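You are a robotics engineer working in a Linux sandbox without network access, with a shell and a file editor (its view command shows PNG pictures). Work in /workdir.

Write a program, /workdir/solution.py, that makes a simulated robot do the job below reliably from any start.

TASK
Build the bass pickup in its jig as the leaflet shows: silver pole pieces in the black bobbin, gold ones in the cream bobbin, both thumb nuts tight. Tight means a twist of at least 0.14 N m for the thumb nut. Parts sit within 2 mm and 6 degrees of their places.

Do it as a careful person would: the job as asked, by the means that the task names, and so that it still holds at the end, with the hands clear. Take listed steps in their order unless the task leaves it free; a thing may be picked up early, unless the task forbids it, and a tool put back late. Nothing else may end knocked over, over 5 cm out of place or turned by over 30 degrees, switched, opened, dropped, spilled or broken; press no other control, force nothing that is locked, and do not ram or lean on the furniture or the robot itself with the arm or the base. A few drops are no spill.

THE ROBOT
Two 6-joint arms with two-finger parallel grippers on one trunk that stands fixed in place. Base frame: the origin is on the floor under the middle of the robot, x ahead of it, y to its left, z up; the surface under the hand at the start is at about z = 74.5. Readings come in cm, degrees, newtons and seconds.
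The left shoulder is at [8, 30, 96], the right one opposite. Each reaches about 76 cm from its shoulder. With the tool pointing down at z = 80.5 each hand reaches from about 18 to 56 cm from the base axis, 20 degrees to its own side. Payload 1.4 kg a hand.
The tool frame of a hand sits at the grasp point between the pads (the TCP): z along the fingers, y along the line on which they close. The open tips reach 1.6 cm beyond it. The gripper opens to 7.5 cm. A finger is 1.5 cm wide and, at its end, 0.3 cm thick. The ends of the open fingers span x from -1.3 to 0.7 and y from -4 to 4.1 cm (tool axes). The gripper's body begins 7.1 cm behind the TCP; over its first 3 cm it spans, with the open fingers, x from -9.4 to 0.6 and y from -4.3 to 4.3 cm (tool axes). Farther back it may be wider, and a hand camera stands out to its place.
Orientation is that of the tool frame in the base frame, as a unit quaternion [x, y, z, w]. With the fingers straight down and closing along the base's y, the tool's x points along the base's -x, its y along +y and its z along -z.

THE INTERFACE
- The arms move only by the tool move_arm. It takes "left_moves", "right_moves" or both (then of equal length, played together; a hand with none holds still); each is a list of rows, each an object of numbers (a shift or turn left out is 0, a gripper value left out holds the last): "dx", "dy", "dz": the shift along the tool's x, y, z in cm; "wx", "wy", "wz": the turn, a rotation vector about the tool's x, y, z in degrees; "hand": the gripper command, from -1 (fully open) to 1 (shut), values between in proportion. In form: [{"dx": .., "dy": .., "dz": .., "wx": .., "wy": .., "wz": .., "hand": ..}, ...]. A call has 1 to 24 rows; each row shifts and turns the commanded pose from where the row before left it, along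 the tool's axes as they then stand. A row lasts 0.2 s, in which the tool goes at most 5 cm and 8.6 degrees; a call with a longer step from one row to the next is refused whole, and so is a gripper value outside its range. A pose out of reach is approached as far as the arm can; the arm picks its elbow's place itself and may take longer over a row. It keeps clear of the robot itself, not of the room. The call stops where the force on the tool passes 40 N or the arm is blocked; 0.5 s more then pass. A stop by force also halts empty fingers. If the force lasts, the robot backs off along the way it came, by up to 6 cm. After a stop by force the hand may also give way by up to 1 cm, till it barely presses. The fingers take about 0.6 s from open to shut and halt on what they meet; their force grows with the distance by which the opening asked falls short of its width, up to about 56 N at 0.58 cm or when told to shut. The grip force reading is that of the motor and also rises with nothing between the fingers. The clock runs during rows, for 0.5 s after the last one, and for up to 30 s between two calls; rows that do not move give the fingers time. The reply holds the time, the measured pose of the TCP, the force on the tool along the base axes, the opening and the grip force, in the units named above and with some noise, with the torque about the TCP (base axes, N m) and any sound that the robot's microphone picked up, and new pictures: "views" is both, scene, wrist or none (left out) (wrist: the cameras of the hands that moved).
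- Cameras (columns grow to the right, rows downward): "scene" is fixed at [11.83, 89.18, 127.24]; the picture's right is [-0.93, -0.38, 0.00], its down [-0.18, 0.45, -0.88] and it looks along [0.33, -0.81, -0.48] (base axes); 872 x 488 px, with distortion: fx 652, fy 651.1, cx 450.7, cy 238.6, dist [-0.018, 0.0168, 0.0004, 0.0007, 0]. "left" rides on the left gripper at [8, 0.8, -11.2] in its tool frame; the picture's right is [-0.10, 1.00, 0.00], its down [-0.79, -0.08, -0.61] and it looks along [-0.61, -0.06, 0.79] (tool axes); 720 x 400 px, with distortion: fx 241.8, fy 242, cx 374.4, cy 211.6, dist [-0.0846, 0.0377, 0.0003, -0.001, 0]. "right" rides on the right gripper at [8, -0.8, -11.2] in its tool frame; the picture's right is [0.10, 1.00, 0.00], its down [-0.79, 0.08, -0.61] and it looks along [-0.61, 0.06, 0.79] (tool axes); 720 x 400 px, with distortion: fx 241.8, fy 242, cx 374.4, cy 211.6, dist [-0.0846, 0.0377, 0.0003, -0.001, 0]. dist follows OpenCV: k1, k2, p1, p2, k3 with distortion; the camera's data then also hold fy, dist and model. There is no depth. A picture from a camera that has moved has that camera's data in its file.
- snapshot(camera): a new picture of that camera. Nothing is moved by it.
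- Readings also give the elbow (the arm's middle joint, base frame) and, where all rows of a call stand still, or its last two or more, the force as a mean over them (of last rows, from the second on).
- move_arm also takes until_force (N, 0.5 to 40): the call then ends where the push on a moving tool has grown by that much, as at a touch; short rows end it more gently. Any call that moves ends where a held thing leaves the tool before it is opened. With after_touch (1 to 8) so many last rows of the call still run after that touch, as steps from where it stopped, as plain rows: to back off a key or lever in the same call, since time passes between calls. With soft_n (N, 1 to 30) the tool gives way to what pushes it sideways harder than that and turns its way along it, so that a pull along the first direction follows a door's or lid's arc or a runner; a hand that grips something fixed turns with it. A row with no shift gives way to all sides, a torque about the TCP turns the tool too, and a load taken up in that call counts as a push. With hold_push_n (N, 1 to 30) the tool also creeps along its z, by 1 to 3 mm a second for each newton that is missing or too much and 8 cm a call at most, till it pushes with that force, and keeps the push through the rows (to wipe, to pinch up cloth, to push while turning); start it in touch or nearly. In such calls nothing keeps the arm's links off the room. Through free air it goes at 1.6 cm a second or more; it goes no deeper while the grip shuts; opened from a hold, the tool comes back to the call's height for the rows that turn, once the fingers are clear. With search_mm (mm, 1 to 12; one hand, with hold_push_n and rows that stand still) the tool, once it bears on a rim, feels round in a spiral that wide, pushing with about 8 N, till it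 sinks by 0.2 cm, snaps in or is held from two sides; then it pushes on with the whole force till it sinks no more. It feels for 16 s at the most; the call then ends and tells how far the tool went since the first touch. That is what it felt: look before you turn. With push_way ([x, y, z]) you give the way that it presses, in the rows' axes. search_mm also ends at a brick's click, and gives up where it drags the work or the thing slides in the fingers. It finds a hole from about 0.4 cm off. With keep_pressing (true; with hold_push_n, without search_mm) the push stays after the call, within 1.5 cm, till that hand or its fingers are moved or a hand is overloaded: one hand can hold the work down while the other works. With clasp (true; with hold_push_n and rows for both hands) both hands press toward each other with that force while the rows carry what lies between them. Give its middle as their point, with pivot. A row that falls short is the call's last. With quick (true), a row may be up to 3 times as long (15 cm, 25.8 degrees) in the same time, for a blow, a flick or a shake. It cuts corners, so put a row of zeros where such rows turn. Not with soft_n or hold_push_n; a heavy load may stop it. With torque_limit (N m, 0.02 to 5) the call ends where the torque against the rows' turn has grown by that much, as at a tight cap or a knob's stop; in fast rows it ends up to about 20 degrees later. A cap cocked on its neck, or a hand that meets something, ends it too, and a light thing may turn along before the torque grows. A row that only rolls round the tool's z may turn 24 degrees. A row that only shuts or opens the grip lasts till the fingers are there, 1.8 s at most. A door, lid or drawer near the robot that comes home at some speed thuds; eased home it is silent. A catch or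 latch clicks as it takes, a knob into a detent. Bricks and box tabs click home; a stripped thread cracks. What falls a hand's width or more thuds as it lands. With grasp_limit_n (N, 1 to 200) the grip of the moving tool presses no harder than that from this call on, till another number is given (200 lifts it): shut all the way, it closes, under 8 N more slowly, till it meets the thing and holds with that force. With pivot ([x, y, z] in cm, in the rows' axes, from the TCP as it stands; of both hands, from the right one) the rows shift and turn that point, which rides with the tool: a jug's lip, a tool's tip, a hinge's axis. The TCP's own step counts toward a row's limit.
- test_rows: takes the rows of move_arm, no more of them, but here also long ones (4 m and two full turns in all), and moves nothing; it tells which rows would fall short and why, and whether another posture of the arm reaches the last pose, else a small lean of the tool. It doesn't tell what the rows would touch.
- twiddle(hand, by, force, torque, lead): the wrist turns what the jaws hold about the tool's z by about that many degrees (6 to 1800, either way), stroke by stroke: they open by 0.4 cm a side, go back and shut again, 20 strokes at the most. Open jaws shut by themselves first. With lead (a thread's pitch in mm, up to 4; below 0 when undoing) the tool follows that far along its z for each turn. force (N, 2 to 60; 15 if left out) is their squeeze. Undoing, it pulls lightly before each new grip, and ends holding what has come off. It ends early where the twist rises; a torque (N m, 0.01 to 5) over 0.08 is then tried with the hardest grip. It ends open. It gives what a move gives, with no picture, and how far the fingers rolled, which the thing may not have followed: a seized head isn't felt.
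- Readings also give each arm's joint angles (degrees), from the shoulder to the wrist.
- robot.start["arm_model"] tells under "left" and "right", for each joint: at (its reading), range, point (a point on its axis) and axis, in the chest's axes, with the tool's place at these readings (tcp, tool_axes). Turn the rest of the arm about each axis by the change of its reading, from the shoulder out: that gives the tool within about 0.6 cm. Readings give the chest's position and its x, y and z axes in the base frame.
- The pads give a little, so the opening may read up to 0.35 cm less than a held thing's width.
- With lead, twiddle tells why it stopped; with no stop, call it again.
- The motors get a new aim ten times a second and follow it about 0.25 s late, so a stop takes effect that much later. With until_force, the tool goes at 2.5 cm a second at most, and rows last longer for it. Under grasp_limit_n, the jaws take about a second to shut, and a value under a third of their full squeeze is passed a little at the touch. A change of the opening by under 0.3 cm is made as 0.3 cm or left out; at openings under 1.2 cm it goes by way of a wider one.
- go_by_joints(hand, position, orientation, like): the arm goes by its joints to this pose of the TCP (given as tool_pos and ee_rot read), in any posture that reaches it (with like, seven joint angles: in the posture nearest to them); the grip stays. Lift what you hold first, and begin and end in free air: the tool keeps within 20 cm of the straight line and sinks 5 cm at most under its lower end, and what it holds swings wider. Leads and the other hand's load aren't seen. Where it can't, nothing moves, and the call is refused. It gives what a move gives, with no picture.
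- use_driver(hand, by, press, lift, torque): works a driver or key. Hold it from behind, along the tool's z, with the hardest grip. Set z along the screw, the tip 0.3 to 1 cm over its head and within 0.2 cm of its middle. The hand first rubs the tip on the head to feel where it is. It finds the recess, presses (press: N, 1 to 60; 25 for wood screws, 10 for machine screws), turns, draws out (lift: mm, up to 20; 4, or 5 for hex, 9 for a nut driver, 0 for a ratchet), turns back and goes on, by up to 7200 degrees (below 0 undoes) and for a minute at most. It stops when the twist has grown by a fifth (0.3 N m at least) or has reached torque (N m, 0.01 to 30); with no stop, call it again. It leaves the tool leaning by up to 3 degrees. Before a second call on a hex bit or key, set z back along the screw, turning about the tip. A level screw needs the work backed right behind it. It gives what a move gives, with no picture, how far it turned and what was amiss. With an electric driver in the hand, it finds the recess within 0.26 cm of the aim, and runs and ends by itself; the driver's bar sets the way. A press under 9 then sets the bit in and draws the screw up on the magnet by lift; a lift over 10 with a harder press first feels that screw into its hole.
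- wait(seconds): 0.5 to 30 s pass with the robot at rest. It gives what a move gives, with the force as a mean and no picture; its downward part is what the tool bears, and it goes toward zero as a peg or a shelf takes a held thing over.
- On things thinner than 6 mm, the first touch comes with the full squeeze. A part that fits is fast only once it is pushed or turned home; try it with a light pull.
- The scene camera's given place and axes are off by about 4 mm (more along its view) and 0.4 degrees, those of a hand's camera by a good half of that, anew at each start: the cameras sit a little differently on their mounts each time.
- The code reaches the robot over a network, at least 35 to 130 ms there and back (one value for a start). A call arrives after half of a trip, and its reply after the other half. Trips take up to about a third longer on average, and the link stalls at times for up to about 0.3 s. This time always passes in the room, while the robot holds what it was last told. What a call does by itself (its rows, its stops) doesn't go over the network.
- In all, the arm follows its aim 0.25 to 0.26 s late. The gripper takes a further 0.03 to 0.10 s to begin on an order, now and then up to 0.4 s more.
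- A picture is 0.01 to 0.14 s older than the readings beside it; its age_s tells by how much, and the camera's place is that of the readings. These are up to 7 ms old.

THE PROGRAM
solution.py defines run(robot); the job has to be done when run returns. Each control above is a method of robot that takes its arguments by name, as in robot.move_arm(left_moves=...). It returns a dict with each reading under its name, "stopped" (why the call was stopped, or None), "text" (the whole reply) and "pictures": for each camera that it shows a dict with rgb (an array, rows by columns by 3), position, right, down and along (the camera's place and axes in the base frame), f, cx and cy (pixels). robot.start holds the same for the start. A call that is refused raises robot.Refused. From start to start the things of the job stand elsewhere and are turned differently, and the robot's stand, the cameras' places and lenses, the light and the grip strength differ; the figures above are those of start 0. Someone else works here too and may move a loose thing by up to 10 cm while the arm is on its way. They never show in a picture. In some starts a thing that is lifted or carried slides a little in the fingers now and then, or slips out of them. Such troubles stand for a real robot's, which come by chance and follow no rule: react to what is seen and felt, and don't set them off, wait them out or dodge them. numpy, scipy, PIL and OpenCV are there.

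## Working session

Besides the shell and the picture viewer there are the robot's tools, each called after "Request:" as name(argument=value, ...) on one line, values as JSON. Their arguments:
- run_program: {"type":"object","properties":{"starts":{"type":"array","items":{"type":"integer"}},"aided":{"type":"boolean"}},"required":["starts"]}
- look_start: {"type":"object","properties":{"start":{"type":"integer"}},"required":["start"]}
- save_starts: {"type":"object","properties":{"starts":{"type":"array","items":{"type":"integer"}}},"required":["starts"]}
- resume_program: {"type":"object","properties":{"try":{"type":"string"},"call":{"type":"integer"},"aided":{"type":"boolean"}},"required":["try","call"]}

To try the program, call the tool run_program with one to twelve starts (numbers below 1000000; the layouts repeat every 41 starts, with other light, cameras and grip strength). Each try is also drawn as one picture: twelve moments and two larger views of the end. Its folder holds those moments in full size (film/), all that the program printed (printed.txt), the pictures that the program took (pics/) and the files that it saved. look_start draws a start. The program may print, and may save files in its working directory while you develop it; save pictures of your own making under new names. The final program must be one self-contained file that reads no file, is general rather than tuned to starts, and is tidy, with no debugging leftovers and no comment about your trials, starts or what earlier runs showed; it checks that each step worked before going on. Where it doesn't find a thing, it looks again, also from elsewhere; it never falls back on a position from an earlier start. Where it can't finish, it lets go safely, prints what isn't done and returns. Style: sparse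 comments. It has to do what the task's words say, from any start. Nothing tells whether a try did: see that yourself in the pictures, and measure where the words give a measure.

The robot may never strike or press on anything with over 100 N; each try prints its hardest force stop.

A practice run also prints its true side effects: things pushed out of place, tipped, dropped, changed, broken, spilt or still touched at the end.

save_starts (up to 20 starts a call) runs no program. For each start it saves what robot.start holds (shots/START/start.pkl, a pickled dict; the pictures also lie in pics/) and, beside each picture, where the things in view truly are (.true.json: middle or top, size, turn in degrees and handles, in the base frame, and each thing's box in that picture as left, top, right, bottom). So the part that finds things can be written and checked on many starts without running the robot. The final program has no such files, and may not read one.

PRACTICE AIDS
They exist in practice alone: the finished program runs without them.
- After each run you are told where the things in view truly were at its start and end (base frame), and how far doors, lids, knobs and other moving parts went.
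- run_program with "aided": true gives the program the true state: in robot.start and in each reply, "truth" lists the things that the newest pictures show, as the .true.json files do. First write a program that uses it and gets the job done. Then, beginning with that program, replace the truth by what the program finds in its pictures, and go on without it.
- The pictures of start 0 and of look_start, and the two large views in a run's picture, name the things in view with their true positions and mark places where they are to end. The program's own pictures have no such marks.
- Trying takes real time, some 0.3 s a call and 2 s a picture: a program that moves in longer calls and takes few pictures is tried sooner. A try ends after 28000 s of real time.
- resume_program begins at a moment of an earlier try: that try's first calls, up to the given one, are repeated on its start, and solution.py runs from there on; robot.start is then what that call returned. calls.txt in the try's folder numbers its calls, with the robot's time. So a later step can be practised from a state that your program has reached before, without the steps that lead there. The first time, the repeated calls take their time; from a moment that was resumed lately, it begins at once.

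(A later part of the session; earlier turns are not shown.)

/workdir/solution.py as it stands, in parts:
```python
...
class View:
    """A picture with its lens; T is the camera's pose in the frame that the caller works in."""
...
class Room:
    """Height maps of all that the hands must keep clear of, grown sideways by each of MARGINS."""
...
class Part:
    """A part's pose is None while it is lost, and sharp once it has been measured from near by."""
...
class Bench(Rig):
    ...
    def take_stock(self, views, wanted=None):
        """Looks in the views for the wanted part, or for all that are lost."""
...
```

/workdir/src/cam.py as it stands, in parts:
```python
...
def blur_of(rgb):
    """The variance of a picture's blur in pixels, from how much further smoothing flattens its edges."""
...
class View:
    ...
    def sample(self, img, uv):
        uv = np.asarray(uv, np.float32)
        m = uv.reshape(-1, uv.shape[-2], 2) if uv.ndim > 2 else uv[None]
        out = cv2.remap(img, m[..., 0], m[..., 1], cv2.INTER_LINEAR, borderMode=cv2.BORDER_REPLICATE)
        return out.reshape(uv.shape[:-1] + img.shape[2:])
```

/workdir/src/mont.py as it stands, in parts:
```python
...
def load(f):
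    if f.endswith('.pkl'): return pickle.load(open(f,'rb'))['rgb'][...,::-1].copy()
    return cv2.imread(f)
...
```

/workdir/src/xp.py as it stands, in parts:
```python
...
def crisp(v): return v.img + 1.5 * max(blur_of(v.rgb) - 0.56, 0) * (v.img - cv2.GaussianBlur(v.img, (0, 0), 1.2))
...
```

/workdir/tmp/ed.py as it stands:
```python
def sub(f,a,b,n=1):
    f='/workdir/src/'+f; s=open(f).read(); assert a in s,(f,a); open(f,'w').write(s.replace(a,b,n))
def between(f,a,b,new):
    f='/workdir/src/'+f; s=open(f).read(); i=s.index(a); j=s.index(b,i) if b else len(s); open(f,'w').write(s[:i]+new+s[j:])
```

```bash
cd /workdir; grep -n "\.rgb" solution.py | cut -c1-150; cat > tmp/mem.py <<'E'
import sys,glob,pickle,resource,importlib.util,types,numpy as np
spec=importlib.util.spec_from_file_location('S',sys.argv[1]); S=importlib.util.module_from_spec(spec); spec.loader.exec_module(S)
for m in ('cam','job','bench','arm','shapes'): sys.modules[m]=S
rss=lambda:resource.getrusage(resource.RUSAGE_SELF).ru_maxrss//1024
d='/workdir/runs/090_start1036/'; j,calls,B,names=pickle.load(open(d+'s00.state','rb')); a=rss(); V=[]
for f in sorted(glob.glob(d+'v*.view')):
    if 3<=int(f[-9:-5])<=calls:
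        o=pickle.load(open(f,'rb'))[0]
        v=S.View(dict(rgb=o.rgb,f=240,cx=o.c[0],cy=o.c[1],dist=o.dist,right=[1,0,0],down=[0,1,0],along=[0,0,1],position=[0,0,0])); v.T,v.f,v.tool,v.hands,v.given=o.T,o.f,o.tool,o.hands,o.given; V.append(v)
b=rss(); j.parts=[S.Part(s) for s,n in S.STOCK for _ in range(n)]; j.room=S.Room(j.board); j.take_stock(V)
print(sys.argv[1],len(V),'views; MB: start',a,'views',b,'peak',rss(),'x12 =',12*rss(),'found',sum(p.pose is not None for p in j.parts))
E
export OMP_NUM_THREADS=1 OPENBLAS_NUM_THREADS=1; python tmp/mem.py old/solution_088.py & python tmp/mem.py old/solution_091.py; wait; sed -n 1,94p src/detect.py | grep -n "ray_image" -B2 -A14 | sed -n 1,70p
```

```text
101:        self.rgb = pic["rgb"]
102:        self.img = cv2.GaussianBlur(self.rgb.astype(np.float32), (0, 0), 0.6)
103:        self.crisp = self.img + 1.5 * max(blur_of(self.rgb) - 0.56, 0) * (self.img - cv2.GaussianBlur(self.img, (0, 0), 1.2))
104:        self.h, self.w = self.rgb.shape[:2]
old/solution_091.py 21 views; MB: start 252 views 252 peak 404 x12 = 4848 found 13
old/solution_088.py 21 views; MB: start 252 views 252 peak 342 x12 = 4104 found 13
2-
3-
4:def ray_image(view):
5-    u, v = np.meshgrid(np.arange(-4.5, view.w + 8, 8), np.arange(-4.5, view.h + 8, 8))
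6-    d = np.float32(view.rays(np.stack([u, v], -1))).reshape(*u.shape, 3)
7-    return cv2.resize(d, None, fx=8, fy=8, interpolation=cv2.INTER_LINEAR)[8:8 + view.h, 8:8 + view.w]
8-
9-
10-def grown(mask, pixels):
11-    return cv2.dilate(np.uint8(mask), cv2.getStructuringElement(cv2.MORPH_ELLIPSE, (2 * pixels + 1,) * 2)) > 0
12-
13-
14-def local_median(view, mask, size):
15-    """The median colour of the masked pixels round each pixel; the others are set to a checker that leaves it unchanged."""
16-    small, mask = view.img[1::3, 1::3], mask[1::3, 1::3]
17-    checker = 255 * (np.indices(mask.shape).sum(0) % 2)
18-    out = cv2.medianBlur(np.uint8(np.where(mask[..., None], small, checker[..., None])), size)
--
23-def foreground(view, board):
24-    """How surely each pixel shows a loose thing, and whether that can be told there."""
25:    d, eye = ray_image(view), np.float32(view.T[:3, 3])
26-    table, felt, rack = (eye + d * ((z - eye[2]) / np.minimum(d[..., 2:], -0.05)) for z in (TABLE, 0.0, RACKS[0][1][2]))
27-    x, y = felt[..., 0], np.abs(felt[..., 1])
28-    on_board, on_rack = hits_box(eye, table, *BOARD, 2), hits_box(eye, table, *RACKS[0], 2) | hits_box(eye, table, *RACKS[1], 2)
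29-    on_felt = (np.abs(x) < 13.09) & (y < 30.58) & ~on_rack
30-    label = (x > -13.05) & (x < -11.15) & (y < 7.55)
31-    holes = (np.hypot(rack[..., 0] + 6, (np.abs(rack[..., 1]) - 11.9) % 4.2 - 2.1) < 0.55) & on_rack
32-    hand = np.zeros(d.shape[:2], bool)
33-    for tool_pose, width in view.hands:
34-        hidden = behind_hand(tool_pose, width, eye, table[1::3, 1::3].reshape(-1, 3)).reshape(table[1::3, 1::3].shape[:2])
35-        hand |= grown(cv2.resize(np.uint8(hidden), (view.w, view.h), interpolation=cv2.INTER_NEAREST), 3)
36-    hidden = hand | (d[..., 2] > -0.2) | (np.abs(table[..., :2]) > (42, 50)).any(-1) | (table[..., 0] > 21) & (np.abs(table[..., 1]) < 33)
37-    for lo, hi in [BEAM] + POSTS:
38-        hidden |= grown(hits_box(np.float32(move(board, eye)), np.float32(move(board, table)), lo, hi, 1.05), 4)
39-    wood = is_wood(view.img)
```

```bash
cd /workdir; cat src/cam.py; cat tmp/mem.py; free -m; grep -n "crisp\|\.rgb" src/*.py
```

```text
import cv2
from kin import *


def blur_of(rgb):
    """The variance of a picture's blur in pixels, from how much further smoothing flattens its edges."""
    smooth = [cv2.GaussianBlur(rgb.mean(2, np.float32), (0, 0), sigma) for sigma in (0.8, 1.6)]
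    on = cv2.Canny(np.uint8(smooth[1]), 30, 30, L2gradient=True) > 0
    fine, coarse = (cv2.Scharr(g, -1, 1, 0)[on] ** 2 + cv2.Scharr(g, -1, 0, 1)[on] ** 2 + 1 for g in smooth)
    ratio = max(float(np.median(np.r_[fine / coarse, 4])), 1.88)
    return (1.6 ** 2 - 0.8 ** 2 * ratio) / (ratio - 1)


class View:
    """A picture with its lens; T is the camera's pose in the frame that the caller works in."""

    def __init__(self, pic):
        self.rgb = pic["rgb"]
        self.img = cv2.GaussianBlur(self.rgb.astype(np.float32), (0, 0), 0.6)
        self.crisp = self.img + 1.5 * max(blur_of(self.rgb) - 0.56, 0) * (self.img - cv2.GaussianBlur(self.img, (0, 0), 1.2))
        self.h, self.w = self.rgb.shape[:2]
        self.f = np.array([pic["f"], pic.get("fy", pic["f"])])
        self.c = np.array([pic["cx"], pic["cy"]])
        self.dist = np.array(pic.get("dist", np.zeros(5)), float)
        R = np.array([pic["right"], pic["down"], pic["along"]], float).T
        self.given = frame(Rotation.from_matrix(R).as_matrix(), pic["position"])
        self.T = self.given.copy()

    def pixels(self, Q):
        z = np.maximum(Q[..., 2], 0.3)
        x, y = np.clip(Q[..., 0] / z, -2.2, 2.2), np.clip(Q[..., 1] / z, -2.2, 2.2)
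        k1, k2, p1, p2, k3 = self.dist
        r2 = x * x + y * y
        g = 1 + r2 * (k1 + r2 * (k2 + r2 * k3))
        u = x * g + 2 * p1 * x * y + p2 * (r2 + 2 * x * x)
        v = y * g + p1 * (r2 + 2 * y * y) + 2 * p2 * x * y
        return np.where((Q[..., 2] > 0.3)[..., None], np.stack([u, v], -1) * self.f + self.c, -1e4)

    def project(self, P, T=None):
        T = self.T if T is None else T
        return self.pixels((np.asarray(P, float) - T[:3, 3]) @ T[:3, :3])

    def rays(self, uv):
        K = np.array([[self.f[0], 0, self.c[0]], [0, self.f[1], self.c[1]], [0, 0, 1]])
        stop = (cv2.TERM_CRITERIA_COUNT, 30, 0)
        n = cv2.undistortPointsIter(np.asarray(uv, float).reshape(-1, 1, 2), K, self.dist, None, None, stop)[:, 0]
        d = np.c_[n, np.ones(len(n))] @ self.T[:3, :3].T
        return d / np.linalg.norm(d, axis=1, keepdims=True)

    def sample(self, img, uv):
        uv = np.asarray(uv, np.float32)
        m = uv.reshape(-1, uv.shape[-2], 2) if uv.ndim > 2 else uv[None]
        out = cv2.remap(img, m[..., 0], m[..., 1], cv2.INTER_LINEAR, borderMode=cv2.BORDER_REPLICATE)
        return out.reshape(uv.shape[:-1] + img.shape[2:])
import sys,glob,pickle,resource,importlib.util,types,numpy as np
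spec=importlib.util.spec_from_file_location('S',sys.argv[1]); S=importlib.util.module_from_spec(spec); spec.loader.exec_module(S)
for m in ('cam','job','bench','arm','shapes'): sys.modules[m]=S
rss=lambda:resource.getrusage(resource.RUSAGE_SELF).ru_maxrss//1024
d='/workdir/runs/090_start1036/'; j,calls,B,names=pickle.load(open(d+'s00.state','rb')); a=rss(); V=[]
for f in sorted(glob.glob(d+'v*.view')):
    if 3<=int(f[-9:-5])<=calls:
        o=pickle.load(open(f,'rb'))[0]
        v=S.View(dict(rgb=o.rgb,f=240,cx=o.c[0],cy=o.c[1],dist=o.dist,right=[1,0,0],down=[0,1,0],along=[0,0,1],position=[0,0,0])); v.T,v.f,v.tool,v.hands,v.given=o.T,o.f,o.tool,o.hands,o.given; V.append(v)
b=rss(); j.parts=[S.Part(s) for s,n in S.STOCK for _ in range(n)]; j.room=S.Room(j.board); j.take_stock(V)
print(sys.argv[1],len(V),'views; MB: start',a,'views',b,'peak',rss(),'x12 =',12*rss(),'found',sum(p.pose is not None for p in j.parts))
               total        used        free      shared  buff/cache   available
Mem:            3984         388        2938          13         948        3595
Swap:              0           0           0
src/cam.py:18:        self.rgb = pic["rgb"]
src/cam.py:19:        self.img = cv2.GaussianBlur(self.rgb.astype(np.float32), (0, 0), 0.6)
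src/cam.py:20:        self.crisp = self.img + 1.5 * max(blur_of(self.rgb) - 0.56, 0) * (self.img - cv2.GaussianBlur(self.img, (0, 0), 1.2))
src/cam.py:21:        self.h, self.w = self.rgb.shape[:2]
src/dbg.py:8:    im=cv2.warpAffine(view.rgb[...,::-1],M,(size,size),flags=cv2.INTER_CUBIC); im=(255*(im/255.)**g).astype(np.uint8)
src/edges.py:98:    s, img = np.arange(-reach - 2.5, reach + 2.51, 0.5), view.img if gate else view.crisp
src/rect.py:6:    im=cv2.remap(v.rgb,uv[...,0],uv[...,1],cv2.INTER_CUBIC)[...,::-1]
src/xp.py:68:    imgs=[(v.img,v.crisp) for v in views]
src/xp.py:69:    for v in views: v.img=v.crisp=None
src/xp.py:71:    for v,i in zip(views,imgs): v.img,v.crisp=i
src/xp.py:72:def crisp(v): return v.img + 1.5 * max(blur_of(v.rgb) - 0.56, 0) * (v.img - cv2.GaussianBlur(v.img, (0, 0), 1.2))
src/xp.py:75:    for v in (V if isinstance(V,list) else [V]): v.img=cv2.GaussianBlur(v.rgb.astype(np.float32),(0,0),.6); v.crisp=crisp(v)
```

```bash
cd /workdir; cat src/edges.py; cat src/room.py; cat src/build.py
```

```text
from cam import *


def unit(v):
    v = np.asarray(v, float)
    return v / np.maximum(np.linalg.norm(v, axis=-1, keepdims=True), 1e-9)


def lattice(*axes):
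    return np.stack(np.meshgrid(*axes, indexing="ij"), -1).reshape(-1, len(axes))


def move(T, P):
    return np.asarray(P, float) @ T[:3, :3].T + T[:3, 3]


def placed(T, P):
    """The points P at each of the poses T."""
    return P @ np.swapaxes(T[..., :3, :3], -1, -2) + T[..., None, :3, 3]


def segment(a, b, out, step=0.4, margin=0.15):
    """Edge samples as rows of (point, tangent, outward direction)."""
    a, b = np.asarray(a, float), np.asarray(b, float)
    length = np.linalg.norm(b - a)
    n = max(2, int(length / step))
    m = min(margin / length, 0.3)
    P = a + np.linspace(m, 1 - m, n)[:, None] * (b - a)
    return np.stack([P, np.tile((b - a) / length, (n, 1)), np.tile(out, (n, 1))], 1)


def rectangle(x0, x1, y0, y1, z, sign=1.0, step=0.4):
    return np.concatenate([segment((x0, y0, z), (x0, y1, z), (-sign, 0, 0), step), segment((x1, y0, z), (x1, y1, z), (sign, 0, 0), step),
                           segment((x0, y0, z), (x1, y0, z), (0, -sign, 0), step), segment((x0, y1, z), (x1, y1, z), (0, sign, 0), step)])


def circle(centre, r, n=20, sign=1.0):
    a = np.linspace(0, 2 * np.pi, n, endpoint=False)
    d = np.stack([np.cos(a), np.sin(a), 0 * a], 1)
    return np.stack([centre + r * d, d[:, [1, 0, 2]] * [-1, 1, 0], sign * d], 1)


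def box_outline(eye, lo, hi, r=0.0, step=0.4):
    """The silhouette of a box whose edges are rounded by r."""
    ends = np.array([np.add(lo, r), np.subtract(hi, r)])
    out = []
    for k in range(3):
        i, j = (k + 1) % 3, (k + 2) % 3
        for si in (0, 1):
            for sj in (0, 1):
                if ((eye[i] - ends[si, i]) * (2 * si - 1) > 0) == ((eye[j] - ends[sj, j]) * (2 * sj - 1) > 0):
                    continue
                a, b, o = ends[0].copy(), ends[1].copy(), np.zeros(3)
                a[i] = b[i] = ends[si, i]
                a[j] = b[j] = ends[sj, j]
                o[i], o[j] = 2 * si - 1, 2 * sj - 1
                n = unit(np.cross(b - a, a - eye))
                n *= np.sign(n @ o)
                out.append(segment(a + r * n, b + r * n, n, step))
    return np.concatenate(out)


def hits_box(eye, P, lo, hi, upto=1.0):
    d = P - eye
    d = np.where(np.abs(d) < 1e-9, 1e-9, d)
    a, b = (np.asarray(lo) - eye) / d, (np.asarray(hi) - eye) / d
    near, far = np.minimum(a, b).max(-1), np.maximum(a, b).min(-1)
    return (near < far) & (far > 0) & (near < upto)


def greenness(c):
    return (c[..., 1] - c[..., 0]) / (c[..., 1] + c[..., 0] + 12.0)


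def is_felt(c):
    return (greenness(c) > 0.07) & (c[..., 1] > 0.88 * c[..., 2])


def is_wood(c):
    return (greenness(c) < 0.02) & (c[..., 0] > 1.2 * c[..., 2]) & (c[..., 0] > 45)


def felt_border(inner, outer):
    return is_felt(outer) & is_wood(inner)


def in_picture(view, E):
    uv = view.project(E[:, 0])
    t = view.project(E[:, 0] + 0.05 * E[:, 1]) - uv
    n = unit(t[:, ::-1] * [1, -1])
    n *= np.sign(((view.project(E[:, 0] + 0.05 * E[:, 2]) - uv) * n).sum(1))[:, None]
    ok = (uv > 4).all(1) & (uv < [view.w - 5, view.h - 5]).all(1) & (np.linalg.norm(t, axis=1) > 0.03)
    return uv, n, ok


def seek(view, uv, n, reach, gate=None, least=8.0):
    """Offsets along n to the strongest nearby edges, and their contrast. A gate judges colours, so it gets the unsharpened picture."""
    s, img = np.arange(-reach - 2.5, reach + 2.51, 0.5), view.img if gate else view.crisp
    at = uv[:, None] + s[None, :, None] * n[:, None]
    side = 0.8 * n[:, None, ::-1] * [1, -1]
    prof = (view.sample(img, at) + view.sample(img, at + side) + view.sample(img, at - side)) / 3
    g = np.linalg.norm(prof[:, 6:-2] - prof[:, 2:-6], axis=2)
    mid = g[:, 1:-1]
    score = mid * (mid >= g[:, :-2]) * (mid > g[:, 2:]) * (mid > least)
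    if gate is not None:
        score = score * gate(prof[:, :-10], prof[:, 10:])
    k = np.argmax(np.sqrt(score) / (1 + (s[5:-5] / (0.7 * reach)) ** 2), 1)
    i = np.arange(len(k))
    a, b, c = g[i, k], g[i, k + 1], g[i, k + 2]
    return s[5:-5][k] + 0.25 * np.clip((a - c) / np.minimum(a - 2 * b + c, -1e-6), -1, 1), score[i, k]


def hole_border(inner, outer):
    return is_wood(outer) & (inner[..., 0] < 0.7 * outer[..., 0])
from shapes import *


def raised(T, dz):
    return frame(None, (0, 0, dz)) @ T


# Sections of a finger: z, back edge, thickness.
FINGER_SECTIONS = [(1.6, -0.6, 0.3), (1.2, -0.9, 0.34), (0.8, -1.25, 0.4), (0.4, -1.6, 0.46), (0.0, -1.9, 0.52), (-0.6, -2.4, 0.62),
                   (-1.3, -3.05, 0.75), (-2.3, -3.9, 1.1), (-3.3, -5.0, 1.5), (-4.2, -6.2, 1.85), (-5.5, -9.4, 2.4)]
SECTIONS, FINGER_CORNER = np.array(FINGER_SECTIONS).T, np.array([0.65, 0, 1.6])
FINGER_POINTS = np.array([(x, y, z) for z, back, thick in FINGER_SECTIONS for x in np.linspace(0.65, back, 4)
                          for y in (0.0, 0.3 + (thick - 0.3) * (1 - 0.6 * (0.65 - x) / (0.65 - back)))])
TIP_POINTS = np.r_[[(x, s * np.interp(-z, -SECTIONS[0], SECTIONS[2]), z) for z in 1.6 - np.linspace(0, 1.6, 22) ** 2 for s in (1, -1)
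                    for x in (0.65, np.interp(-z, -SECTIONS[0], SECTIONS[1]))],
                   lattice(np.linspace(-0.6, 0.65, 12), (-0.3, 0.3), [1.6]), lattice((-0.6, 0.65), np.linspace(-0.3, 0.3, 7), [1.6])]
BODY_POINTS = np.concatenate([lattice(np.linspace(-9.4, 0.7, 6), np.linspace(-4.3, 4.3, 6), [-7.0, -10.0]),
                              lattice([-14.0, -9.0, -4.4, -1.4], [-3.0, 0.0, 3.0], [-14.0, -17.0, -20.0]),
                              lattice([7.4, 9.6], [-1.9, 0.0, 1.9], [-10.2, -13.2]), lattice([2.0, 3.5, 5.0, 6.5], [0.0], [-11.0])])


def finger_points(*widths):
    return np.concatenate([(FINGER_POINTS + [0, w / 2, 0]) * [1, s, 1] for w in set(widths) for s in (1, -1)])


POSTS = [((-1.0, y - 7, 70.0), (13.0, y + 7, 104.0)) for y in (30, -30)]


def support(x, y):
    """The height of the table, the board and its fittings."""
    z = np.full(np.shape(x), TABLE, np.float32)
    for lo, hi in [BOARD] + RACKS + [JIG, JIG_RIM]:
        z[(x > lo[0]) & (x < hi[0]) & (y > lo[1]) & (y < hi[1])] = hi[2]
    return z


class Room:
    """Height maps of all that the hands must keep clear of, grown sideways by each of MARGINS."""

    CELL, CORNER, MARGINS = 0.125, np.array([-60.0, -75.0]), (0.14, 0.4, 1.0)

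    def __init__(self, board):
        x, y = np.meshgrid(*(np.arange(c, -c, self.CELL) for c in self.CORNER), indexing="ij")
        bx, by = move(board, np.stack([x, y, 0 * x], -1)).transpose(2, 0, 1)[:2]
        leaflet = np.clip(2.0 * (x - 17.6) + TABLE, TABLE, 27.0) * (np.abs(y) < 33)
        shirt = np.clip(3.0 * (14.0 - np.hypot(x - 1.0, y - 53.0)) + TABLE, TABLE, 9.0)
        beam = np.where((bx < BEAM[1][0]) & (np.abs(by) < BEAM[1][1]), BEAM[1][2] - FELT_HEIGHT, TABLE)
        posts = np.where((np.hypot(bx - 6, np.abs(by) - 30) < 6.5) | (np.hypot(bx + 4, by) < 6), 50.0, TABLE)
        piano = np.where((y < -58) & (x > -6), 30.0, TABLE)
        self.fixed = np.float32(np.max([support(x, y), np.where(leaflet > 0, leaflet, TABLE), shirt, beam, posts, piano], 0))
        self.update([])

    def update(self, things):
        z = self.fixed.copy()
        for shape, T in things:
            for solid in shape.solids:
                P = move(T, solid.points)
                cells = np.int32(np.round((P[:, 1::-1] - self.CORNER[::-1]) / self.CELL))
                lo = np.maximum(cells.min(0), 0)
                patch = z[lo[1]:cells[:, 1].max() + 1, lo[0]:cells[:, 0].max() + 1]
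                if patch.size:
                    mask = cv2.fillConvexPoly(np.zeros(patch.shape, np.uint8), cv2.convexHull(cells - lo), 1) > 0
                    patch[mask] = np.maximum(patch[mask], P[:, 2].max())
        sizes = [2 * round(m / self.CELL) + 1 for m in self.MARGINS]
        self.maps = [cv2.dilate(z, cv2.getStructuringElement(cv2.MORPH_ELLIPSE, (n, n))) for n in sizes]

    def gaps(self, T, P, levels):
        """For poses T, the least height of the points P over the maps of these levels."""
        W = P @ np.swapaxes(T[..., :3, :3], -1, -2) + T[..., None, :3, 3]
        cell = np.clip(np.rint((W[..., :2] - self.CORNER) / self.CELL).astype(int), 0, np.array(self.fixed.shape) - 1)
        return [(W[..., 2] - self.maps[k][cell[..., 0], cell[..., 1]]).min(-1) for k in levels]

    def crowding(self, T, width, spare, least=0.04):
        """What it costs that hands at poses T, shut on this width or opened by spare, are near something; inf if they touch."""
        tight, = self.gaps(T, finger_points(width, width + spare), [0])
        easy, = self.gaps(T, finger_points(width + 2 * spare), [1])
        body, = self.gaps(T, BODY_POINTS, [2])
        return np.where((tight > least) & (body > 0.6 + 2 * least), 1.0 * (easy < 0) + np.maximum(0.2 - tight, 0) * 3 + np.maximum(2 - body, 0), np.inf)

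    def clearance(self, T, width, load=None):
        return self.gaps(T, np.concatenate([finger_points(width), BODY_POINTS] + ([] if load is None else [load])), [2])[0]
import ast,re,sys
ORDER='kin cam edges board arm shapes room detect plan rig bench job'.split()
HEAD='''"""Builds the bass pickup in its jig: bobbins, pole pieces, cover and thumb nuts.

The hand cameras find themselves from the board's edges, which also teaches each arm where it truly is.
Parts are found and measured by fitting their outlines to the pictures. Lengths are in cm, angles in degrees.
"""
import math

import cv2
import numpy as np
from scipy.spatial import ConvexHull
from scipy.spatial.transform import Rotation

'''
out=''
for name in ORDER:
    src=open(f'/workdir/src/{name}.py').read(); lines=src.split('\n'); drop=set()
    for n in ast.walk(ast.parse(src)):
        if isinstance(n,(ast.Import,ast.ImportFrom)) or isinstance(n,ast.Expr) and isinstance(n.value,ast.Call) and getattr(n.value.func,'id','')=='note':
            drop|=set(range(n.lineno-1,n.end_lineno))
    text='\n'.join(l for k,l in enumerate(lines) if k not in drop and not l.endswith('# dev')).strip('\n')
    out+=('\n\n\n' if out else '')+text
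out=HEAD+re.sub(r'\n{4,}','\n\n\n',out)+'\n'
tree=ast.parse(out); compile(out,'solution','exec')
for f in ast.walk(tree):
    if isinstance(f,ast.FunctionDef):
        names=[n for n in ast.walk(f) if isinstance(n,ast.Name)]
        un={n.id for n in names if isinstance(n.ctx,ast.Store)}|{a.arg for a in f.args.args}
        un-={n.id for n in names if isinstance(n.ctx,ast.Load)}|{'_','self'}
        if un: print('unused in',f.name,un)
defs=[n.name for n in ast.walk(tree) if isinstance(n,(ast.FunctionDef,ast.ClassDef))]+[n.id for s in tree.body if isinstance(s,ast.Assign) for t in s.targets for n in ast.walk(t) if isinstance(n,ast.Name)]
defs+=[n.attr for n in ast.walk(tree) if isinstance(n,ast.Attribute) and isinstance(n.ctx,ast.Store)]
used={n.id for n in ast.walk(tree) if isinstance(n,ast.Name) and isinstance(n.ctx,ast.Load)}|{n.attr for n in ast.walk(tree) if isinstance(n,ast.Attribute) and isinstance(n.ctx,ast.Load)}
print('unused',set(defs)-used-{'run','__init__'}); print([w for w in ('note(','truth','DEBUG','open(') if w in out], len(out.split('\n')),'lines; longest',max(map(len,out.split('\n'))))
open(sys.argv[1] if len(sys.argv)>1 else '/workdir/tmp/built.py','w').write(out)
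```

```bash
cd /workdir; grep -n "\.img\|\.sample(" src/{kin,cam,edges,board,arm,shapes,room,detect,plan,rig,bench,job}.py; python tmp/mem.py solution.py; python tmp/mem.py old/solution_088.py; cat tmp/ed.py; sed -n 55,80p src/xp.py
```

```text
src/cam.py:19:        self.img = cv2.GaussianBlur(self.rgb.astype(np.float32), (0, 0), 0.6)
src/cam.py:20:        self.crisp = self.img + 1.5 * max(blur_of(self.rgb) - 0.56, 0) * (self.img - cv2.GaussianBlur(self.img, (0, 0), 1.2))
src/edges.py:98:    s, img = np.arange(-reach - 2.5, reach + 2.51, 0.5), view.img if gate else view.crisp
src/edges.py:101:    prof = (view.sample(img, at) + view.sample(img, at + side) + view.sample(img, at - side)) / 3
src/board.py:65:    c = view.sample(view.img, uv)
src/shapes.py:180:            step = np.linalg.norm(view.sample(view.img, uv + n) - view.sample(view.img, uv - n), axis=-1)
src/detect.py:16:    small, mask = view.img[1::3, 1::3], mask[1::3, 1::3]
src/detect.py:39:    wood = is_wood(view.img)
src/detect.py:41:    tint = (view.img + 10) / (np.median(view.img[bare], 0) + 10 if bare.any() else [180, 135, 90])
src/detect.py:46:    here, odd = np.log(view.img + 10), np.full(d.shape[:2], 99.0, np.float32)
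src/detect.py:47:    for mask, plain, slack in ((~on_board, wood, 1.0), (on_felt, is_felt(view.img), 1.0), (on_rack, wood, 1.3),
src/detect.py:108:        seen = view.sample(self.maps[k], view.pixels(np.float32(P - eye) @ np.float32(view.T[:3, :3])))
src/detect.py:236:    return (view.sample(view.img, view.project(P)) + 5) / (np.median(view.img[is_wood(view.img)], 0) + 5)
solution.py 21 views; MB: start 253 views 253 peak 404 x12 = 4848 found 13
old/solution_088.py 21 views; MB: start 253 views 253 peak 342 x12 = 4104 found 13

def sub(f,a,b,n=1):
    f='/workdir/src/'+f; s=open(f).read(); assert a in s,(f,a); open(f,'w').write(s.replace(a,b,n))
def between(f,a,b,new):
    f='/workdir/src/'+f; s=open(f).read(); i=s.index(a); j=s.index(b,i) if b else len(s); open(f,'w').write(s[:i]+new+s[j:])
    keep_views(); w=Wrap(robot); j=Job(w,locate_board(w)); j.take_stock(j.survey()); save(j,'s00'); return j
def restore(robot,f):
    job,calls,B,names=pickle.load(open(f,'rb')); x=Wrap(robot,calls,B) if robot else None
    for o in (job,*job.arms.values()): o.robot=x
    for p,n in zip(job.parts,names): p.shape={s.name:s for s in (POLE,NUT,BOBBIN,COVER)}[n]
    job.__dict__.setdefault('pushed',[]); [p.__dict__.setdefault('rests',[]) for p in job.parts]; job.shade=0; [a.__dict__.setdefault('barred',[]) for a in job.arms.values()]; [setattr(a,'shoulder',move(inv(job.board),(6.,30*SIDE[h],0))[:2]) for h,a in job.arms.items()]; job.room=Room(job.board); job.map_room()
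    return job
def keep_views():
    old=Arm.look
    def look(s,picture=None):
        v=old(s,picture); v.truth=s.robot.truth; v.hand=s.hand; v.q=s.q; dumpv([v],'v%04d.view'%s.robot.calls); return v
    Arm.look=look
def dumpv(views,f):
    imgs=[(v.img,v.crisp) for v in views]
    for v in views: v.img=v.crisp=None
    pickle.dump(views,open(f,'wb'))
    for v,i in zip(views,imgs): v.img,v.crisp=i
def crisp(v): return v.img + 1.5 * max(blur_of(v.rgb) - 0.56, 0) * (v.img - cv2.GaussianBlur(v.img, (0, 0), 1.2))
def loadv(f):
    V=pickle.load(open(f,'rb'))
    for v in (V if isinstance(V,list) else [V]): v.img=cv2.GaussianBlur(v.rgb.astype(np.float32),(0,0),.6); v.crisp=crisp(v)
    return V

def probe(j):
    for part in [p for p in j.parts if p.shape is NUT]:
        arm,stroke=j.strokes(part)[0]; j.use(arm.hand); j.exit=np.eye(4); k=len(stroke)*2//3; T=stroke[k]
```

```bash
cd /workdir; ls runs | tail -30; ls -la runs/091_start1048 | head -20; cat runs/091_start1048/printed.txt 2>/dev/null | tail; tail -3 runs/091_start1048/calls.txt; ps aux --sort=-rss | head -8; cat /sys/fs/cgroup/memory.max /sys/fs/cgroup/memory.events 2>/dev/null
```

```text
087_start1031
087_start394
088_start1036
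088_start1037
088_start1038
088_start1039
088_start1040
088_start1041
088_start1042
088_start1043
088_start1044
088_start1045
088_start1046
088_start1047
089_start1036
090_start1036
090_start110
090_start314
091_start1048
091_start1049
091_start1050
091_start1051
091_start1052
091_start1053
091_start1054
091_start1055
091_start1056
091_start1057
091_start1058
091_start1059
total 144
drwxr-xr-x   4 agent agent   4096 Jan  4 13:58 .
drwxr-xr-x 279 agent agent  12288 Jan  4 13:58 ..
drwxr-xr-x   2 agent agent   4096 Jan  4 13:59 .link
drwxr-xr-x   2 agent agent   4096 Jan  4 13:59 pics
-rw-r--r--   1 agent agent      0 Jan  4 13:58 printed.txt
-rw-r--r--   1 agent agent 120604 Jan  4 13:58 solution.py
USER       PID %CPU %MEM    VSZ   RSS TTY      STAT START   TIME COMMAND
root         1  0.9  0.3  68124 14976 ?        S<Ll Jan03   9:33 /process_api --firecracker-init --addr 0.0.0.0:2024 --max-ws-buffer-size 32768 --block-local-connections --log-vsock-port 5002 --control-vsock-port 5001 --listen-vsock-port 2024 --tcp-readiness-only --auth-required
agent     6438  0.0  0.1   7112  4172 ?        R    14:35   0:00 ps aux --sort=-rss
agent     3319  0.0  0.0   5948  3360 ?        Ss   Jan03   0:00 bash /dev/fd/3
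agent     6439  0.0  0.0   7696  3284 ?        S    14:35   0:00 head -8
agent     6428  0.0  0.0   5948  3148 ?        S    14:35   0:00 bash /dev/fd/3
agent     6429  0.0  0.0   5688  2724 ?        S    14:35   0:00 bash /dev/fd/3tail: cannot open 'runs/091_start1048/calls.txt' for reading: No such file or directory
```

```bash
cd /workdir; sed -n 1,135p src/detect.py; grep -n "def take_stock" -A48 src/bench.py src/job.py | cut -d- -f3- | head -90
```

```text
from room import *


def ray_image(view):
    u, v = np.meshgrid(np.arange(-4.5, view.w + 8, 8), np.arange(-4.5, view.h + 8, 8))
    d = np.float32(view.rays(np.stack([u, v], -1))).reshape(*u.shape, 3)
    return cv2.resize(d, None, fx=8, fy=8, interpolation=cv2.INTER_LINEAR)[8:8 + view.h, 8:8 + view.w]


def grown(mask, pixels):
    return cv2.dilate(np.uint8(mask), cv2.getStructuringElement(cv2.MORPH_ELLIPSE, (2 * pixels + 1,) * 2)) > 0


def local_median(view, mask, size):
    """The median colour of the masked pixels round each pixel; the others are set to a checker that leaves it unchanged."""
    small, mask = view.img[1::3, 1::3], mask[1::3, 1::3]
    checker = 255 * (np.indices(mask.shape).sum(0) % 2)
    out = cv2.medianBlur(np.uint8(np.where(mask[..., None], small, checker[..., None])), size)
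    out[cv2.blur(np.float32(mask), (size, size)) < 0.06] = np.median(small[mask], 0) if mask.any() else 0
    return cv2.resize(np.float32(out), (view.w, view.h))


def foreground(view, board):
    """How surely each pixel shows a loose thing, and whether that can be told there."""
    d, eye = ray_image(view), np.float32(view.T[:3, 3])
    table, felt, rack = (eye + d * ((z - eye[2]) / np.minimum(d[..., 2:], -0.05)) for z in (TABLE, 0.0, RACKS[0][1][2]))
    x, y = felt[..., 0], np.abs(felt[..., 1])
    on_board, on_rack = hits_box(eye, table, *BOARD, 2), hits_box(eye, table, *RACKS[0], 2) | hits_box(eye, table, *RACKS[1], 2)
    on_felt = (np.abs(x) < 13.09) & (y < 30.58) & ~on_rack
    label = (x > -13.05) & (x < -11.15) & (y < 7.55)
    holes = (np.hypot(rack[..., 0] + 6, (np.abs(rack[..., 1]) - 11.9) % 4.2 - 2.1) < 0.55) & on_rack
    hand = np.zeros(d.shape[:2], bool)
    for tool_pose, width in view.hands:
        hidden = behind_hand(tool_pose, width, eye, table[1::3, 1::3].reshape(-1, 3)).reshape(table[1::3, 1::3].shape[:2])
        hand |= grown(cv2.resize(np.uint8(hidden), (view.w, view.h), interpolation=cv2.INTER_NEAREST), 3)
    hidden = hand | (d[..., 2] > -0.2) | (np.abs(table[..., :2]) > (42, 50)).any(-1) | (table[..., 0] > 21) & (np.abs(table[..., 1]) < 33)
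    for lo, hi in [BEAM] + POSTS:
        hidden |= grown(hits_box(np.float32(move(board, eye)), np.float32(move(board, table)), lo, hi, 1.05), 4)
    wood = is_wood(view.img)
    bare, on_jig = wood & ~hidden & ~on_felt, grown(hits_box(eye, table, *JIG, 2) | hits_box(eye, table, *JIG_RIM, 2), 2)
    tint = (view.img + 10) / (np.median(view.img[bare], 0) + 10 if bare.any() else [180, 135, 90])
    hue = tint[..., 2] / tint[..., 0]
    striking = ((hue < 0.62) | on_jig & (hue > 1.5) & (tint[..., 0] < 0.6) & (tint[..., 1] < 1.45 * tint[..., 0])) & ~hidden
    unknown = grown(label | holes, 2) | on_jig | hidden
    unknown |= grown((table[..., 0] > 16.5) & (np.abs(table[..., 1]) < 33) & (hue > 1.2), 2)
    here, odd = np.log(view.img + 10), np.full(d.shape[:2], 99.0, np.float32)
    for mask, plain, slack in ((~on_board, wood, 1.0), (on_felt, is_felt(view.img), 1.0), (on_rack, wood, 1.3),
                               (on_board & ~on_felt & ~on_rack, wood, 2.0)):
        change = here - np.log(local_median(view, mask & plain & ~unknown, 31) + 10)
        light = change.mean(-1)
        measure = np.sqrt((np.maximum(light, 0) / 0.3) ** 2 + (np.minimum(light, 0) / 0.65) ** 2
                          + ((change[..., 0] - change[..., 1]) / 0.16) ** 2 + ((change[..., 2] - change[..., 1]) / 0.2) ** 2) / slack
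        odd = np.where(grown(mask, 1), np.minimum(odd, measure), odd)
    loose = np.maximum(odd ** 4 / (1 + odd ** 4), striking & unknown)
    return cv2.morphologyEx(loose, cv2.MORPH_OPEN, np.ones((3, 3))), ~unknown | striking


def silhouette(shape, T, view):
    mask = np.zeros((view.h, view.w), np.uint8)
    for solid in shape.solids:
        uv = view.project(move(T, solid.points))
        if (uv > -2000).all():
            cv2.fillConvexPoly(mask, cv2.convexHull(np.int32(np.round(uv * 8))), 1, shift=3)
    return mask > 0


def sprawling(_, rest, x):
    """Poses at x, y, z, heading and tilt (two angles), with the middle kept off the ground."""
    T = hinge(2, x[:, 3], np.c_[x[:, :2], np.maximum(x[:, 2], np.maximum(support(x[:, 0], x[:, 1]), 0.7) + 0.6)])
    T[:, :3, :3] = T[:, :3, :3] @ Rotation.from_rotvec(np.c_[x[:, 4:], 0 * x[:, 0]], True).as_matrix() @ rest
    return T


def resting(shape, rest, x):
    """The same poses, each let down until it touches; a tilt that nothing props is taken back."""
    shares = (1.0, 0.8, 0.5, 0.0) if x[:, 4:].any() else [0.0]
    x = np.concatenate([x * [1, 1, 1, 1, share, share] for share in shares])
    T, points = sprawling(shape, rest, x), np.r_[shape.points, shape.skin[:, :3]]
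    P = placed(np.float32(T), np.float32(points[(points @ rest.T)[:, 2] < 0.1][::2]))
    inner = P[..., :2] + 0.15 * unit(x[:, None, :2] - P[..., :2]) * (np.abs(x[:, 4:]).max(1) < 10)[:, None, None]
    T[:, 2, 3] += (support(inner[..., 0], inner[..., 1]) - P[..., 2]).max(1)
    T = T.reshape(len(shares), -1, 4, 4)
    return T[np.argmax(np.diff(T[..., 2, 3], axis=0, append=99) > 0, 0), np.arange(T.shape[1])]


def open_ground(x, y):
    """Whether a place is on the table and clear of the leaflet and the shirt."""
    return (x > -37) & ((x < 17.5) | (np.abs(y) > 30)) & (np.hypot(x - 1, y - 52) > 13)


class Evidence:
    """What the views show of loose things that are not yet accounted for."""

    def __init__(self, views, board):
        self.views, self.maps, self.chance = views, [], np.random.default_rng(0)
        for view in views:
            loose, known = foreground(view, board)
            near = np.minimum((25 * ray_image(view)[..., 2] / view.T[2, 3]) ** 2, 1)
            near[[0, -1]], near[:, [0, -1]] = 0, 0
            self.maps.append(np.float32(np.dstack([loose * known * near, known * near])))

    def explain(self, shape, T):
        for view, loose in zip(self.views, self.maps):
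            loose[grown(silhouette(shape, T, view), 2)] = 0

    def at(self, k, P):
        view, eye = self.views[k], self.views[k].T[:3, 3]
        seen = view.sample(self.maps[k], view.pixels(np.float32(P - eye) @ np.float32(view.T[:3, :3])))
        loose = seen[..., 0] > 0.1 * seen[..., 1]
        seen[loose] *= ~hits_box(eye, P[loose], *JIG, 0.99)[:, None]
        return seen

    def peaks(self, height, radius, count, on_jig=False):
        """Places where a thing of this size may lie."""
        cell = max(0.2, radius / 4)
        x, y = np.meshgrid(np.arange(-36, 21, cell), np.arange(-48, 48, cell))
        P = np.dstack([x, y, support(x, y) + height])
        sums = sum(self.at(k, P) for k in range(len(self.views)))
        layer = sums[..., 0] / (sums[..., 1] + 0.3) * ((P[..., 2] > height + 1) == on_jig)
        size = radius / cell
        blob = np.dot(np.dstack([cv2.GaussianBlur(layer, (0, 0), k * size, borderType=cv2.BORDER_CONSTANT) for k in (0.6, 2)]), np.float32([1, -0.8]))
        top = (blob == cv2.dilate(blob, np.ones((int(3 * size) | 1,) * 2))) & (blob > 0.04) & open_ground(x, y)
        return P[top][np.argsort(-blob[top])[:count], :2]

    def best_views(self, centre, count):
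        around = centre + lattice([-1, 0, 1], [-1, 0, 1], [0])
        worth = np.array([(self.at(k, around)[:, 1].mean() + 0.02) * unit(view.T[:3, 3] - centre)[2] * in_sight(view, around).mean()
                          for k, view in enumerate(self.views)])
        return [k for k in np.argsort(-worth)[:count] if worth[k] > 0]

    def cover(self, shape, T, chosen, grow=0.0):
        """For poses T, the loose and the judged area inside the silhouettes."""
        scale = 1 + 2 * grow / shape.size
        P, N, sums = placed(T, shape.skin[:, :3] * scale), (shape.skin[:, 3:] * scale.prod() / scale) @ np.swapaxes(T[:, :3, :3], 1, 2), 0
        for k in chosen:
src/bench.py:59:    def take_stock(self, views, wanted=None):
        """Looks in the views for the wanted part, or for all that are lost."""
        evidence = Evidence(views, self.board)
        for thing in self.things() + [(STUD_POST, T) for T in self.studs]:
            evidence.explain(*thing)
        for shape, _ in STOCK * 2:
            lost = [p for p in self.parts if p.shape is shape and p.pose is None and wanted in (None, p)]
            found = lost and evidence.find(shape, len(lost), self.things(), self.misses, any(p.handled for p in lost))
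            for part, T in zip(lost, found):
                part.pose, part.sharp = T, wanted is part or shape is POLE and abs(T[2, 2]) > 0.9
                part.paleness = paleness(shape, T, views) if shape in (POLE, BOBBIN) else 0.0
                note("found", shape.name, T[:3, 3], T[:3, 2], "%.2f" % part.paleness, truth(self, shape, T))
        self.map_room()

    def views_of(self, targets, distance, turns):
        """Pictures of the targets from these sides, by the hand that sees them better."""
        views = []
        for target, turn in zip(targets, turns):
            options = {hand: self.viewpoint(hand, target, distance, turn) for hand in HANDS}
            hand = min(HANDS, key=lambda h: options[h][0] + 1.5 * (h not in self.busy))
            if options[hand][0] < np.inf:
                views.append(self.view_from(self.use(hand), options[hand][1]))
        return views

    def look_for(self, part, trail=()):
        """Seeks a part at the place where it was last and along its trail, and then farther round it."""
        last, place, views = part.pose[:3, 3], np.r_[part.pose[:2, 3], 0.5], []
        if support(*place[:2]) > 1 and self.refit(part, self.views_of([last, last], 16, (-30, 30)), play=5):
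            part.sharp = True
            return
        for targets, turns in (([place, place, *trail], (-35, 35, 35, -35)), (place + lattice((7, -7), (7, -7), [0]), (0, 0, 0, 0))):
            views += self.views_of(targets, 20, np.add(turns, self.chance.normal() * 10 * min(part.failures, 2)))
            part.pose = None
            self.take_stock(views, part)
            if part.pose is not None:
                part.sharp = np.linalg.norm(part.pose[:2, 3] - place[:2]) < 6
                return
        self.misses.append(last)
        raise Trouble(f"a {part.shape.name} is lost")

    def refit(self, part, views, reach=0.6, play=1):
        """Measures a part anew where it rests, with some play in tilt and height. Tells whether it is there."""
        spread = spread_in(np.eye(3), (0.5 * play, 0.5 * play, 4), (reach / 2, reach / 2, 0.02 * play))
        others = self.things(part, part.pose)
        T, _, share = max((fit_part(part.shape, part.pose, spread, views, r, others) for r in (0.1, reach)), key=lambda fit: fit[2])
        note("  refit", part.shape.name, "share %.2f" % share, twist(T, part.pose), [v.agree for v in views], truth(self, part.shape, T))
        if share > 0.22:
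            part.pose = T
        return share > (0.22 if reach < 0.5 else 0.27)
```

```bash
cd /workdir; grep -n "def pushers" -A22 src/plan.py; grep -n "def fingers_touch\|def inside\|def touch" -A14 src/*.py | head -50
```

```text
135:def pushers(in_hole):
136-    """Poses of the shut fingers that push along x, with a flat side or with a corner in a hole, and their costs. The origin is at the part's top."""
137-    headings, depths = (range(0, 360, 15), (0.15, 0.22, 0.3)) if in_hole else ((90, -90), (0.7, 1.0))
138-    heading, lean, roll, depth = lattice(headings, range(36, 65, 4), range(-110, 111, 10), depths).T
139-    T = hinge(2, heading, 0) @ hinge(1, -lean, 0) @ frame(DOWN) @ hinge(2, roll, 0)
140-    P = placed(T, TIP_POINTS)
141-    height = (P[..., 2] - P[..., 2].min(1, keepdims=True)) / depth[:, None]
142-    front, low_front = (np.where(height < h, P[..., 0], -np.inf) for h in (1.0, 0.4))
143-    ramp = (front.max(1) - low_front.max(1)) / (0.6 * depth)
144-    share = (height < 1 if in_hole else np.exp((front - front.max(1, keepdims=True)) / 0.08))[..., None]
145-    T[:, :3, 3] = -np.c_[((P * share).sum(1) / share.sum(1))[:, :2], P[..., 2].min(1) + depth]
146-    width = (np.linalg.norm(placed(T, TIP_POINTS)[..., :2], axis=-1) * (height < 1)).max(1)
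147-    cost = lean / 40 + 2 * ramp + 3 * (1 - depth / depth.max())
148-    order = [k for k in np.argsort(cost) if (ramp[k] < 1 and width[k] < 0.55 if in_hole else ramp[k] < 0.2)]
149-    _, first = np.unique(np.c_[heading, lean, np.round(roll / 90), depth * (not in_hole)][order], axis=0, return_index=True)
150-    return T[order][first], cost[order][first]
151-
152-
153-PUSHERS = {in_hole: pushers(in_hole) for in_hole in (False, True)}
154-
155-
156-def slide(shape, turn, fingers, spots, normals):
157-    """The places and turns, all as complex numbers, of a flat part that fingers push along x; without normals the spots are holes."""
src/job.py:141:        def touch_beside():
src/job.py-142-            """The camera cannot tell how far the part stands out of the fingers; a touch beside the mouth does."""
src/job.py-143-            self.see_held()
src/job.py-144-            arm.aim(tips(), mouths + (0.52 * np.copysign(away, (away[0], mouths[0, 1], 0)) if shape is NUT else 0.42 * away), 0.1)
src/job.py-145-            if sink(0.6) > 0.4:
src/job.py-146-                sink(1.1)
src/job.py-147-            self.rest_on_rim(arm.look(), pose)
src/job.py-148-
src/job.py-149-        self.see_held()
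src/job.py-150-        self.check(arm.line(raised(pose, 0.55) @ inv(self.in_hand), 0.7))
src/job.py-151-        away = unit((pose - arm.pose @ arm.mount)[:3, 3] * [1, 1, 0])
src/job.py-152-        hope = np.exp(50 * (DITHER @ away) ** 2 - 100 * (DITHER ** 2).sum(1))
src/job.py-153-        for peck in range(12):
src/job.py-154-            if peck == 2:
src/job.py-155-                arm.sync()
```

```bash
cd /workdir/tmp; python - <<'E'
from ed import *
between('cam.py','        self.rgb = pic["rgb"]','        self.f = np.array','''        self.rgb = pic["rgb"]  # dev
        self.img = cv2.GaussianBlur(np.float32(pic["rgb"]), (0, 0), 0.6)
        boost = 1.5 * max(blur_of(pic["rgb"]) - 0.56, 0)
        self.crisp = cv2.addWeighted(self.img, 1 + boost, cv2.GaussianBlur(self.img, (0, 0), 1.2), -boost, 0, dtype=cv2.CV_8U)
        self.h, self.w = self.img.shape[:2]
''')
sub('edges.py','prof = (view.sample(img, at) + view.sample(img, at + side) + view.sample(img, at - side)) / 3','prof = sum(np.float32(view.sample(img, at + k * side)) for k in (0, 1, -1)) / 3')
sub('xp.py','def crisp(v): return v.img + 1.5 * max(blur_of(v.rgb) - 0.56, 0) * (v.img - cv2.GaussianBlur(v.img, (0, 0), 1.2))','''def crisp(v):
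    boost = 1.5 * max(blur_of(v.rgb) - 0.56, 0)
    return cv2.addWeighted(v.img, 1 + boost, cv2.GaussianBlur(v.img, (0, 0), 1.2), -boost, 0, dtype=cv2.CV_8U)''')
sub('room.py','np.arange(c, -c, self.CELL) for','np.arange(c, -c, self.CELL, np.float32) for')
E
python ../src/build.py /workdir/solution.py; cd ..; python -c "import solution"; python tmp/mem.py solution.py; python tmp/mem.py old/solution_088.py; cat tmp/jigcheck.py; cat tmp/offcheck.py
```

```text
unused set()
[] 2243 lines; longest 160
solution.py 21 views; MB: start 253 views 253 peak 327 x12 = 3924 found 13
old/solution_088.py 21 views; MB: start 253 views 253 peak 343 x12 = 4116 found 13
from jigeval import *
import job
job.note=lambda *a:None; job.truth=lambda *a:0
class Fake:
    def __init__(s,V,others): s.V,s.others,s.k=V,others,0
    def things(s,*a): return s.others
    def views_of(s,*a): s.k+=1; return s.V[:2] if s.k==1 else s.V[2:]
    def map_room(s): pass
def work(f):
    out=[]
    for c in pickle.load(open(f,'rb')):
        for v in c['V']: v.img=plain(v); v.crisp=crisp(v)
        for absent in (0,1):
            k=case(c,c['n']+absent)
            if k and not (absent and c['n']==11):
                F=Fake(c['V'],k[3])
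                try: Job.see_in_jig(F,Part(k[0]),k[1],k[2]); r='ok%d'%F.k
                except Trouble as t: r=str(t)[-9:]
                out.append((c['run'][9:],c['n']+absent,absent,r))
    return out
with mp.Pool(2) as p: R=sum(p.map(work,sorted(glob.glob('/workdir/tmp/js/*.pk')),1),[])
by=collections.defaultdict(list)
for r in R: by[kind(r[1]),r[2],r[3]].append('%s/%d'%r[:2])
for k in sorted(by): print(k,len(by[k]),*by[k][:6]*(len(by[k])<15))
from jigeval import *
import job,re
job.note=lambda *a:None; job.truth=lambda *a:0
class Fake:
    def __init__(s,V,others): s.V,s.others,s.k=V,others,0
    def things(s,*a): return s.others
    def views_of(s,*a): s.k+=1; return s.V[:2] if s.k==1 else s.V[2:]
    def map_room(s): pass
for d in sorted(glob.glob('/workdir/runs/06[1239]_*')+glob.glob('/workdir/runs/07[016]_*')+glob.glob('/workdir/runs/08[079]_*')+glob.glob('/workdir/runs/090_*')):
    nums=sorted(int(f[-9:-5]) for f in glob.glob(d+'/v*.view')); n=-1; prev=None
    for l in open(d+'/log.txt'):
        if l.startswith('>>>'): n+=1
        m=re.match(r'\s+in jig \[(.*?)\] \[(.*?)\] TRUE\[(.*?)\].*#(\d+)',l)
        if not m: prev=None; continue
        tw,sh,tr=(np.array(x.split(),float) for x in m.groups()[:3]); N=int(m.group(4)); k=5 if prev else 2; prev=N
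        if k<5 or n>10: continue
        V=[loadv(d+'/v%04d.view'%i)[0] for i in [i for i in nums if i<=N][-k:]]; j=restore(None,d+'/s%02d.state'%n)
        c=case(dict(things=[(p.shape.name,p.pose) for p in j.parts if p.fitted],studs=j.studs,plate=j.plate),n); F=Fake(V,c[3])
        try: Job.see_in_jig(F,Part(c[0]),c[1],c[2]); r='ok%d'%F.k
        except Trouble as t: r=str(t)[-5:]
        print(d.split('start')[1],n,'BAD' if abs(tw[5]+tr[2])>.12 else 'good',r,end='; ')
```

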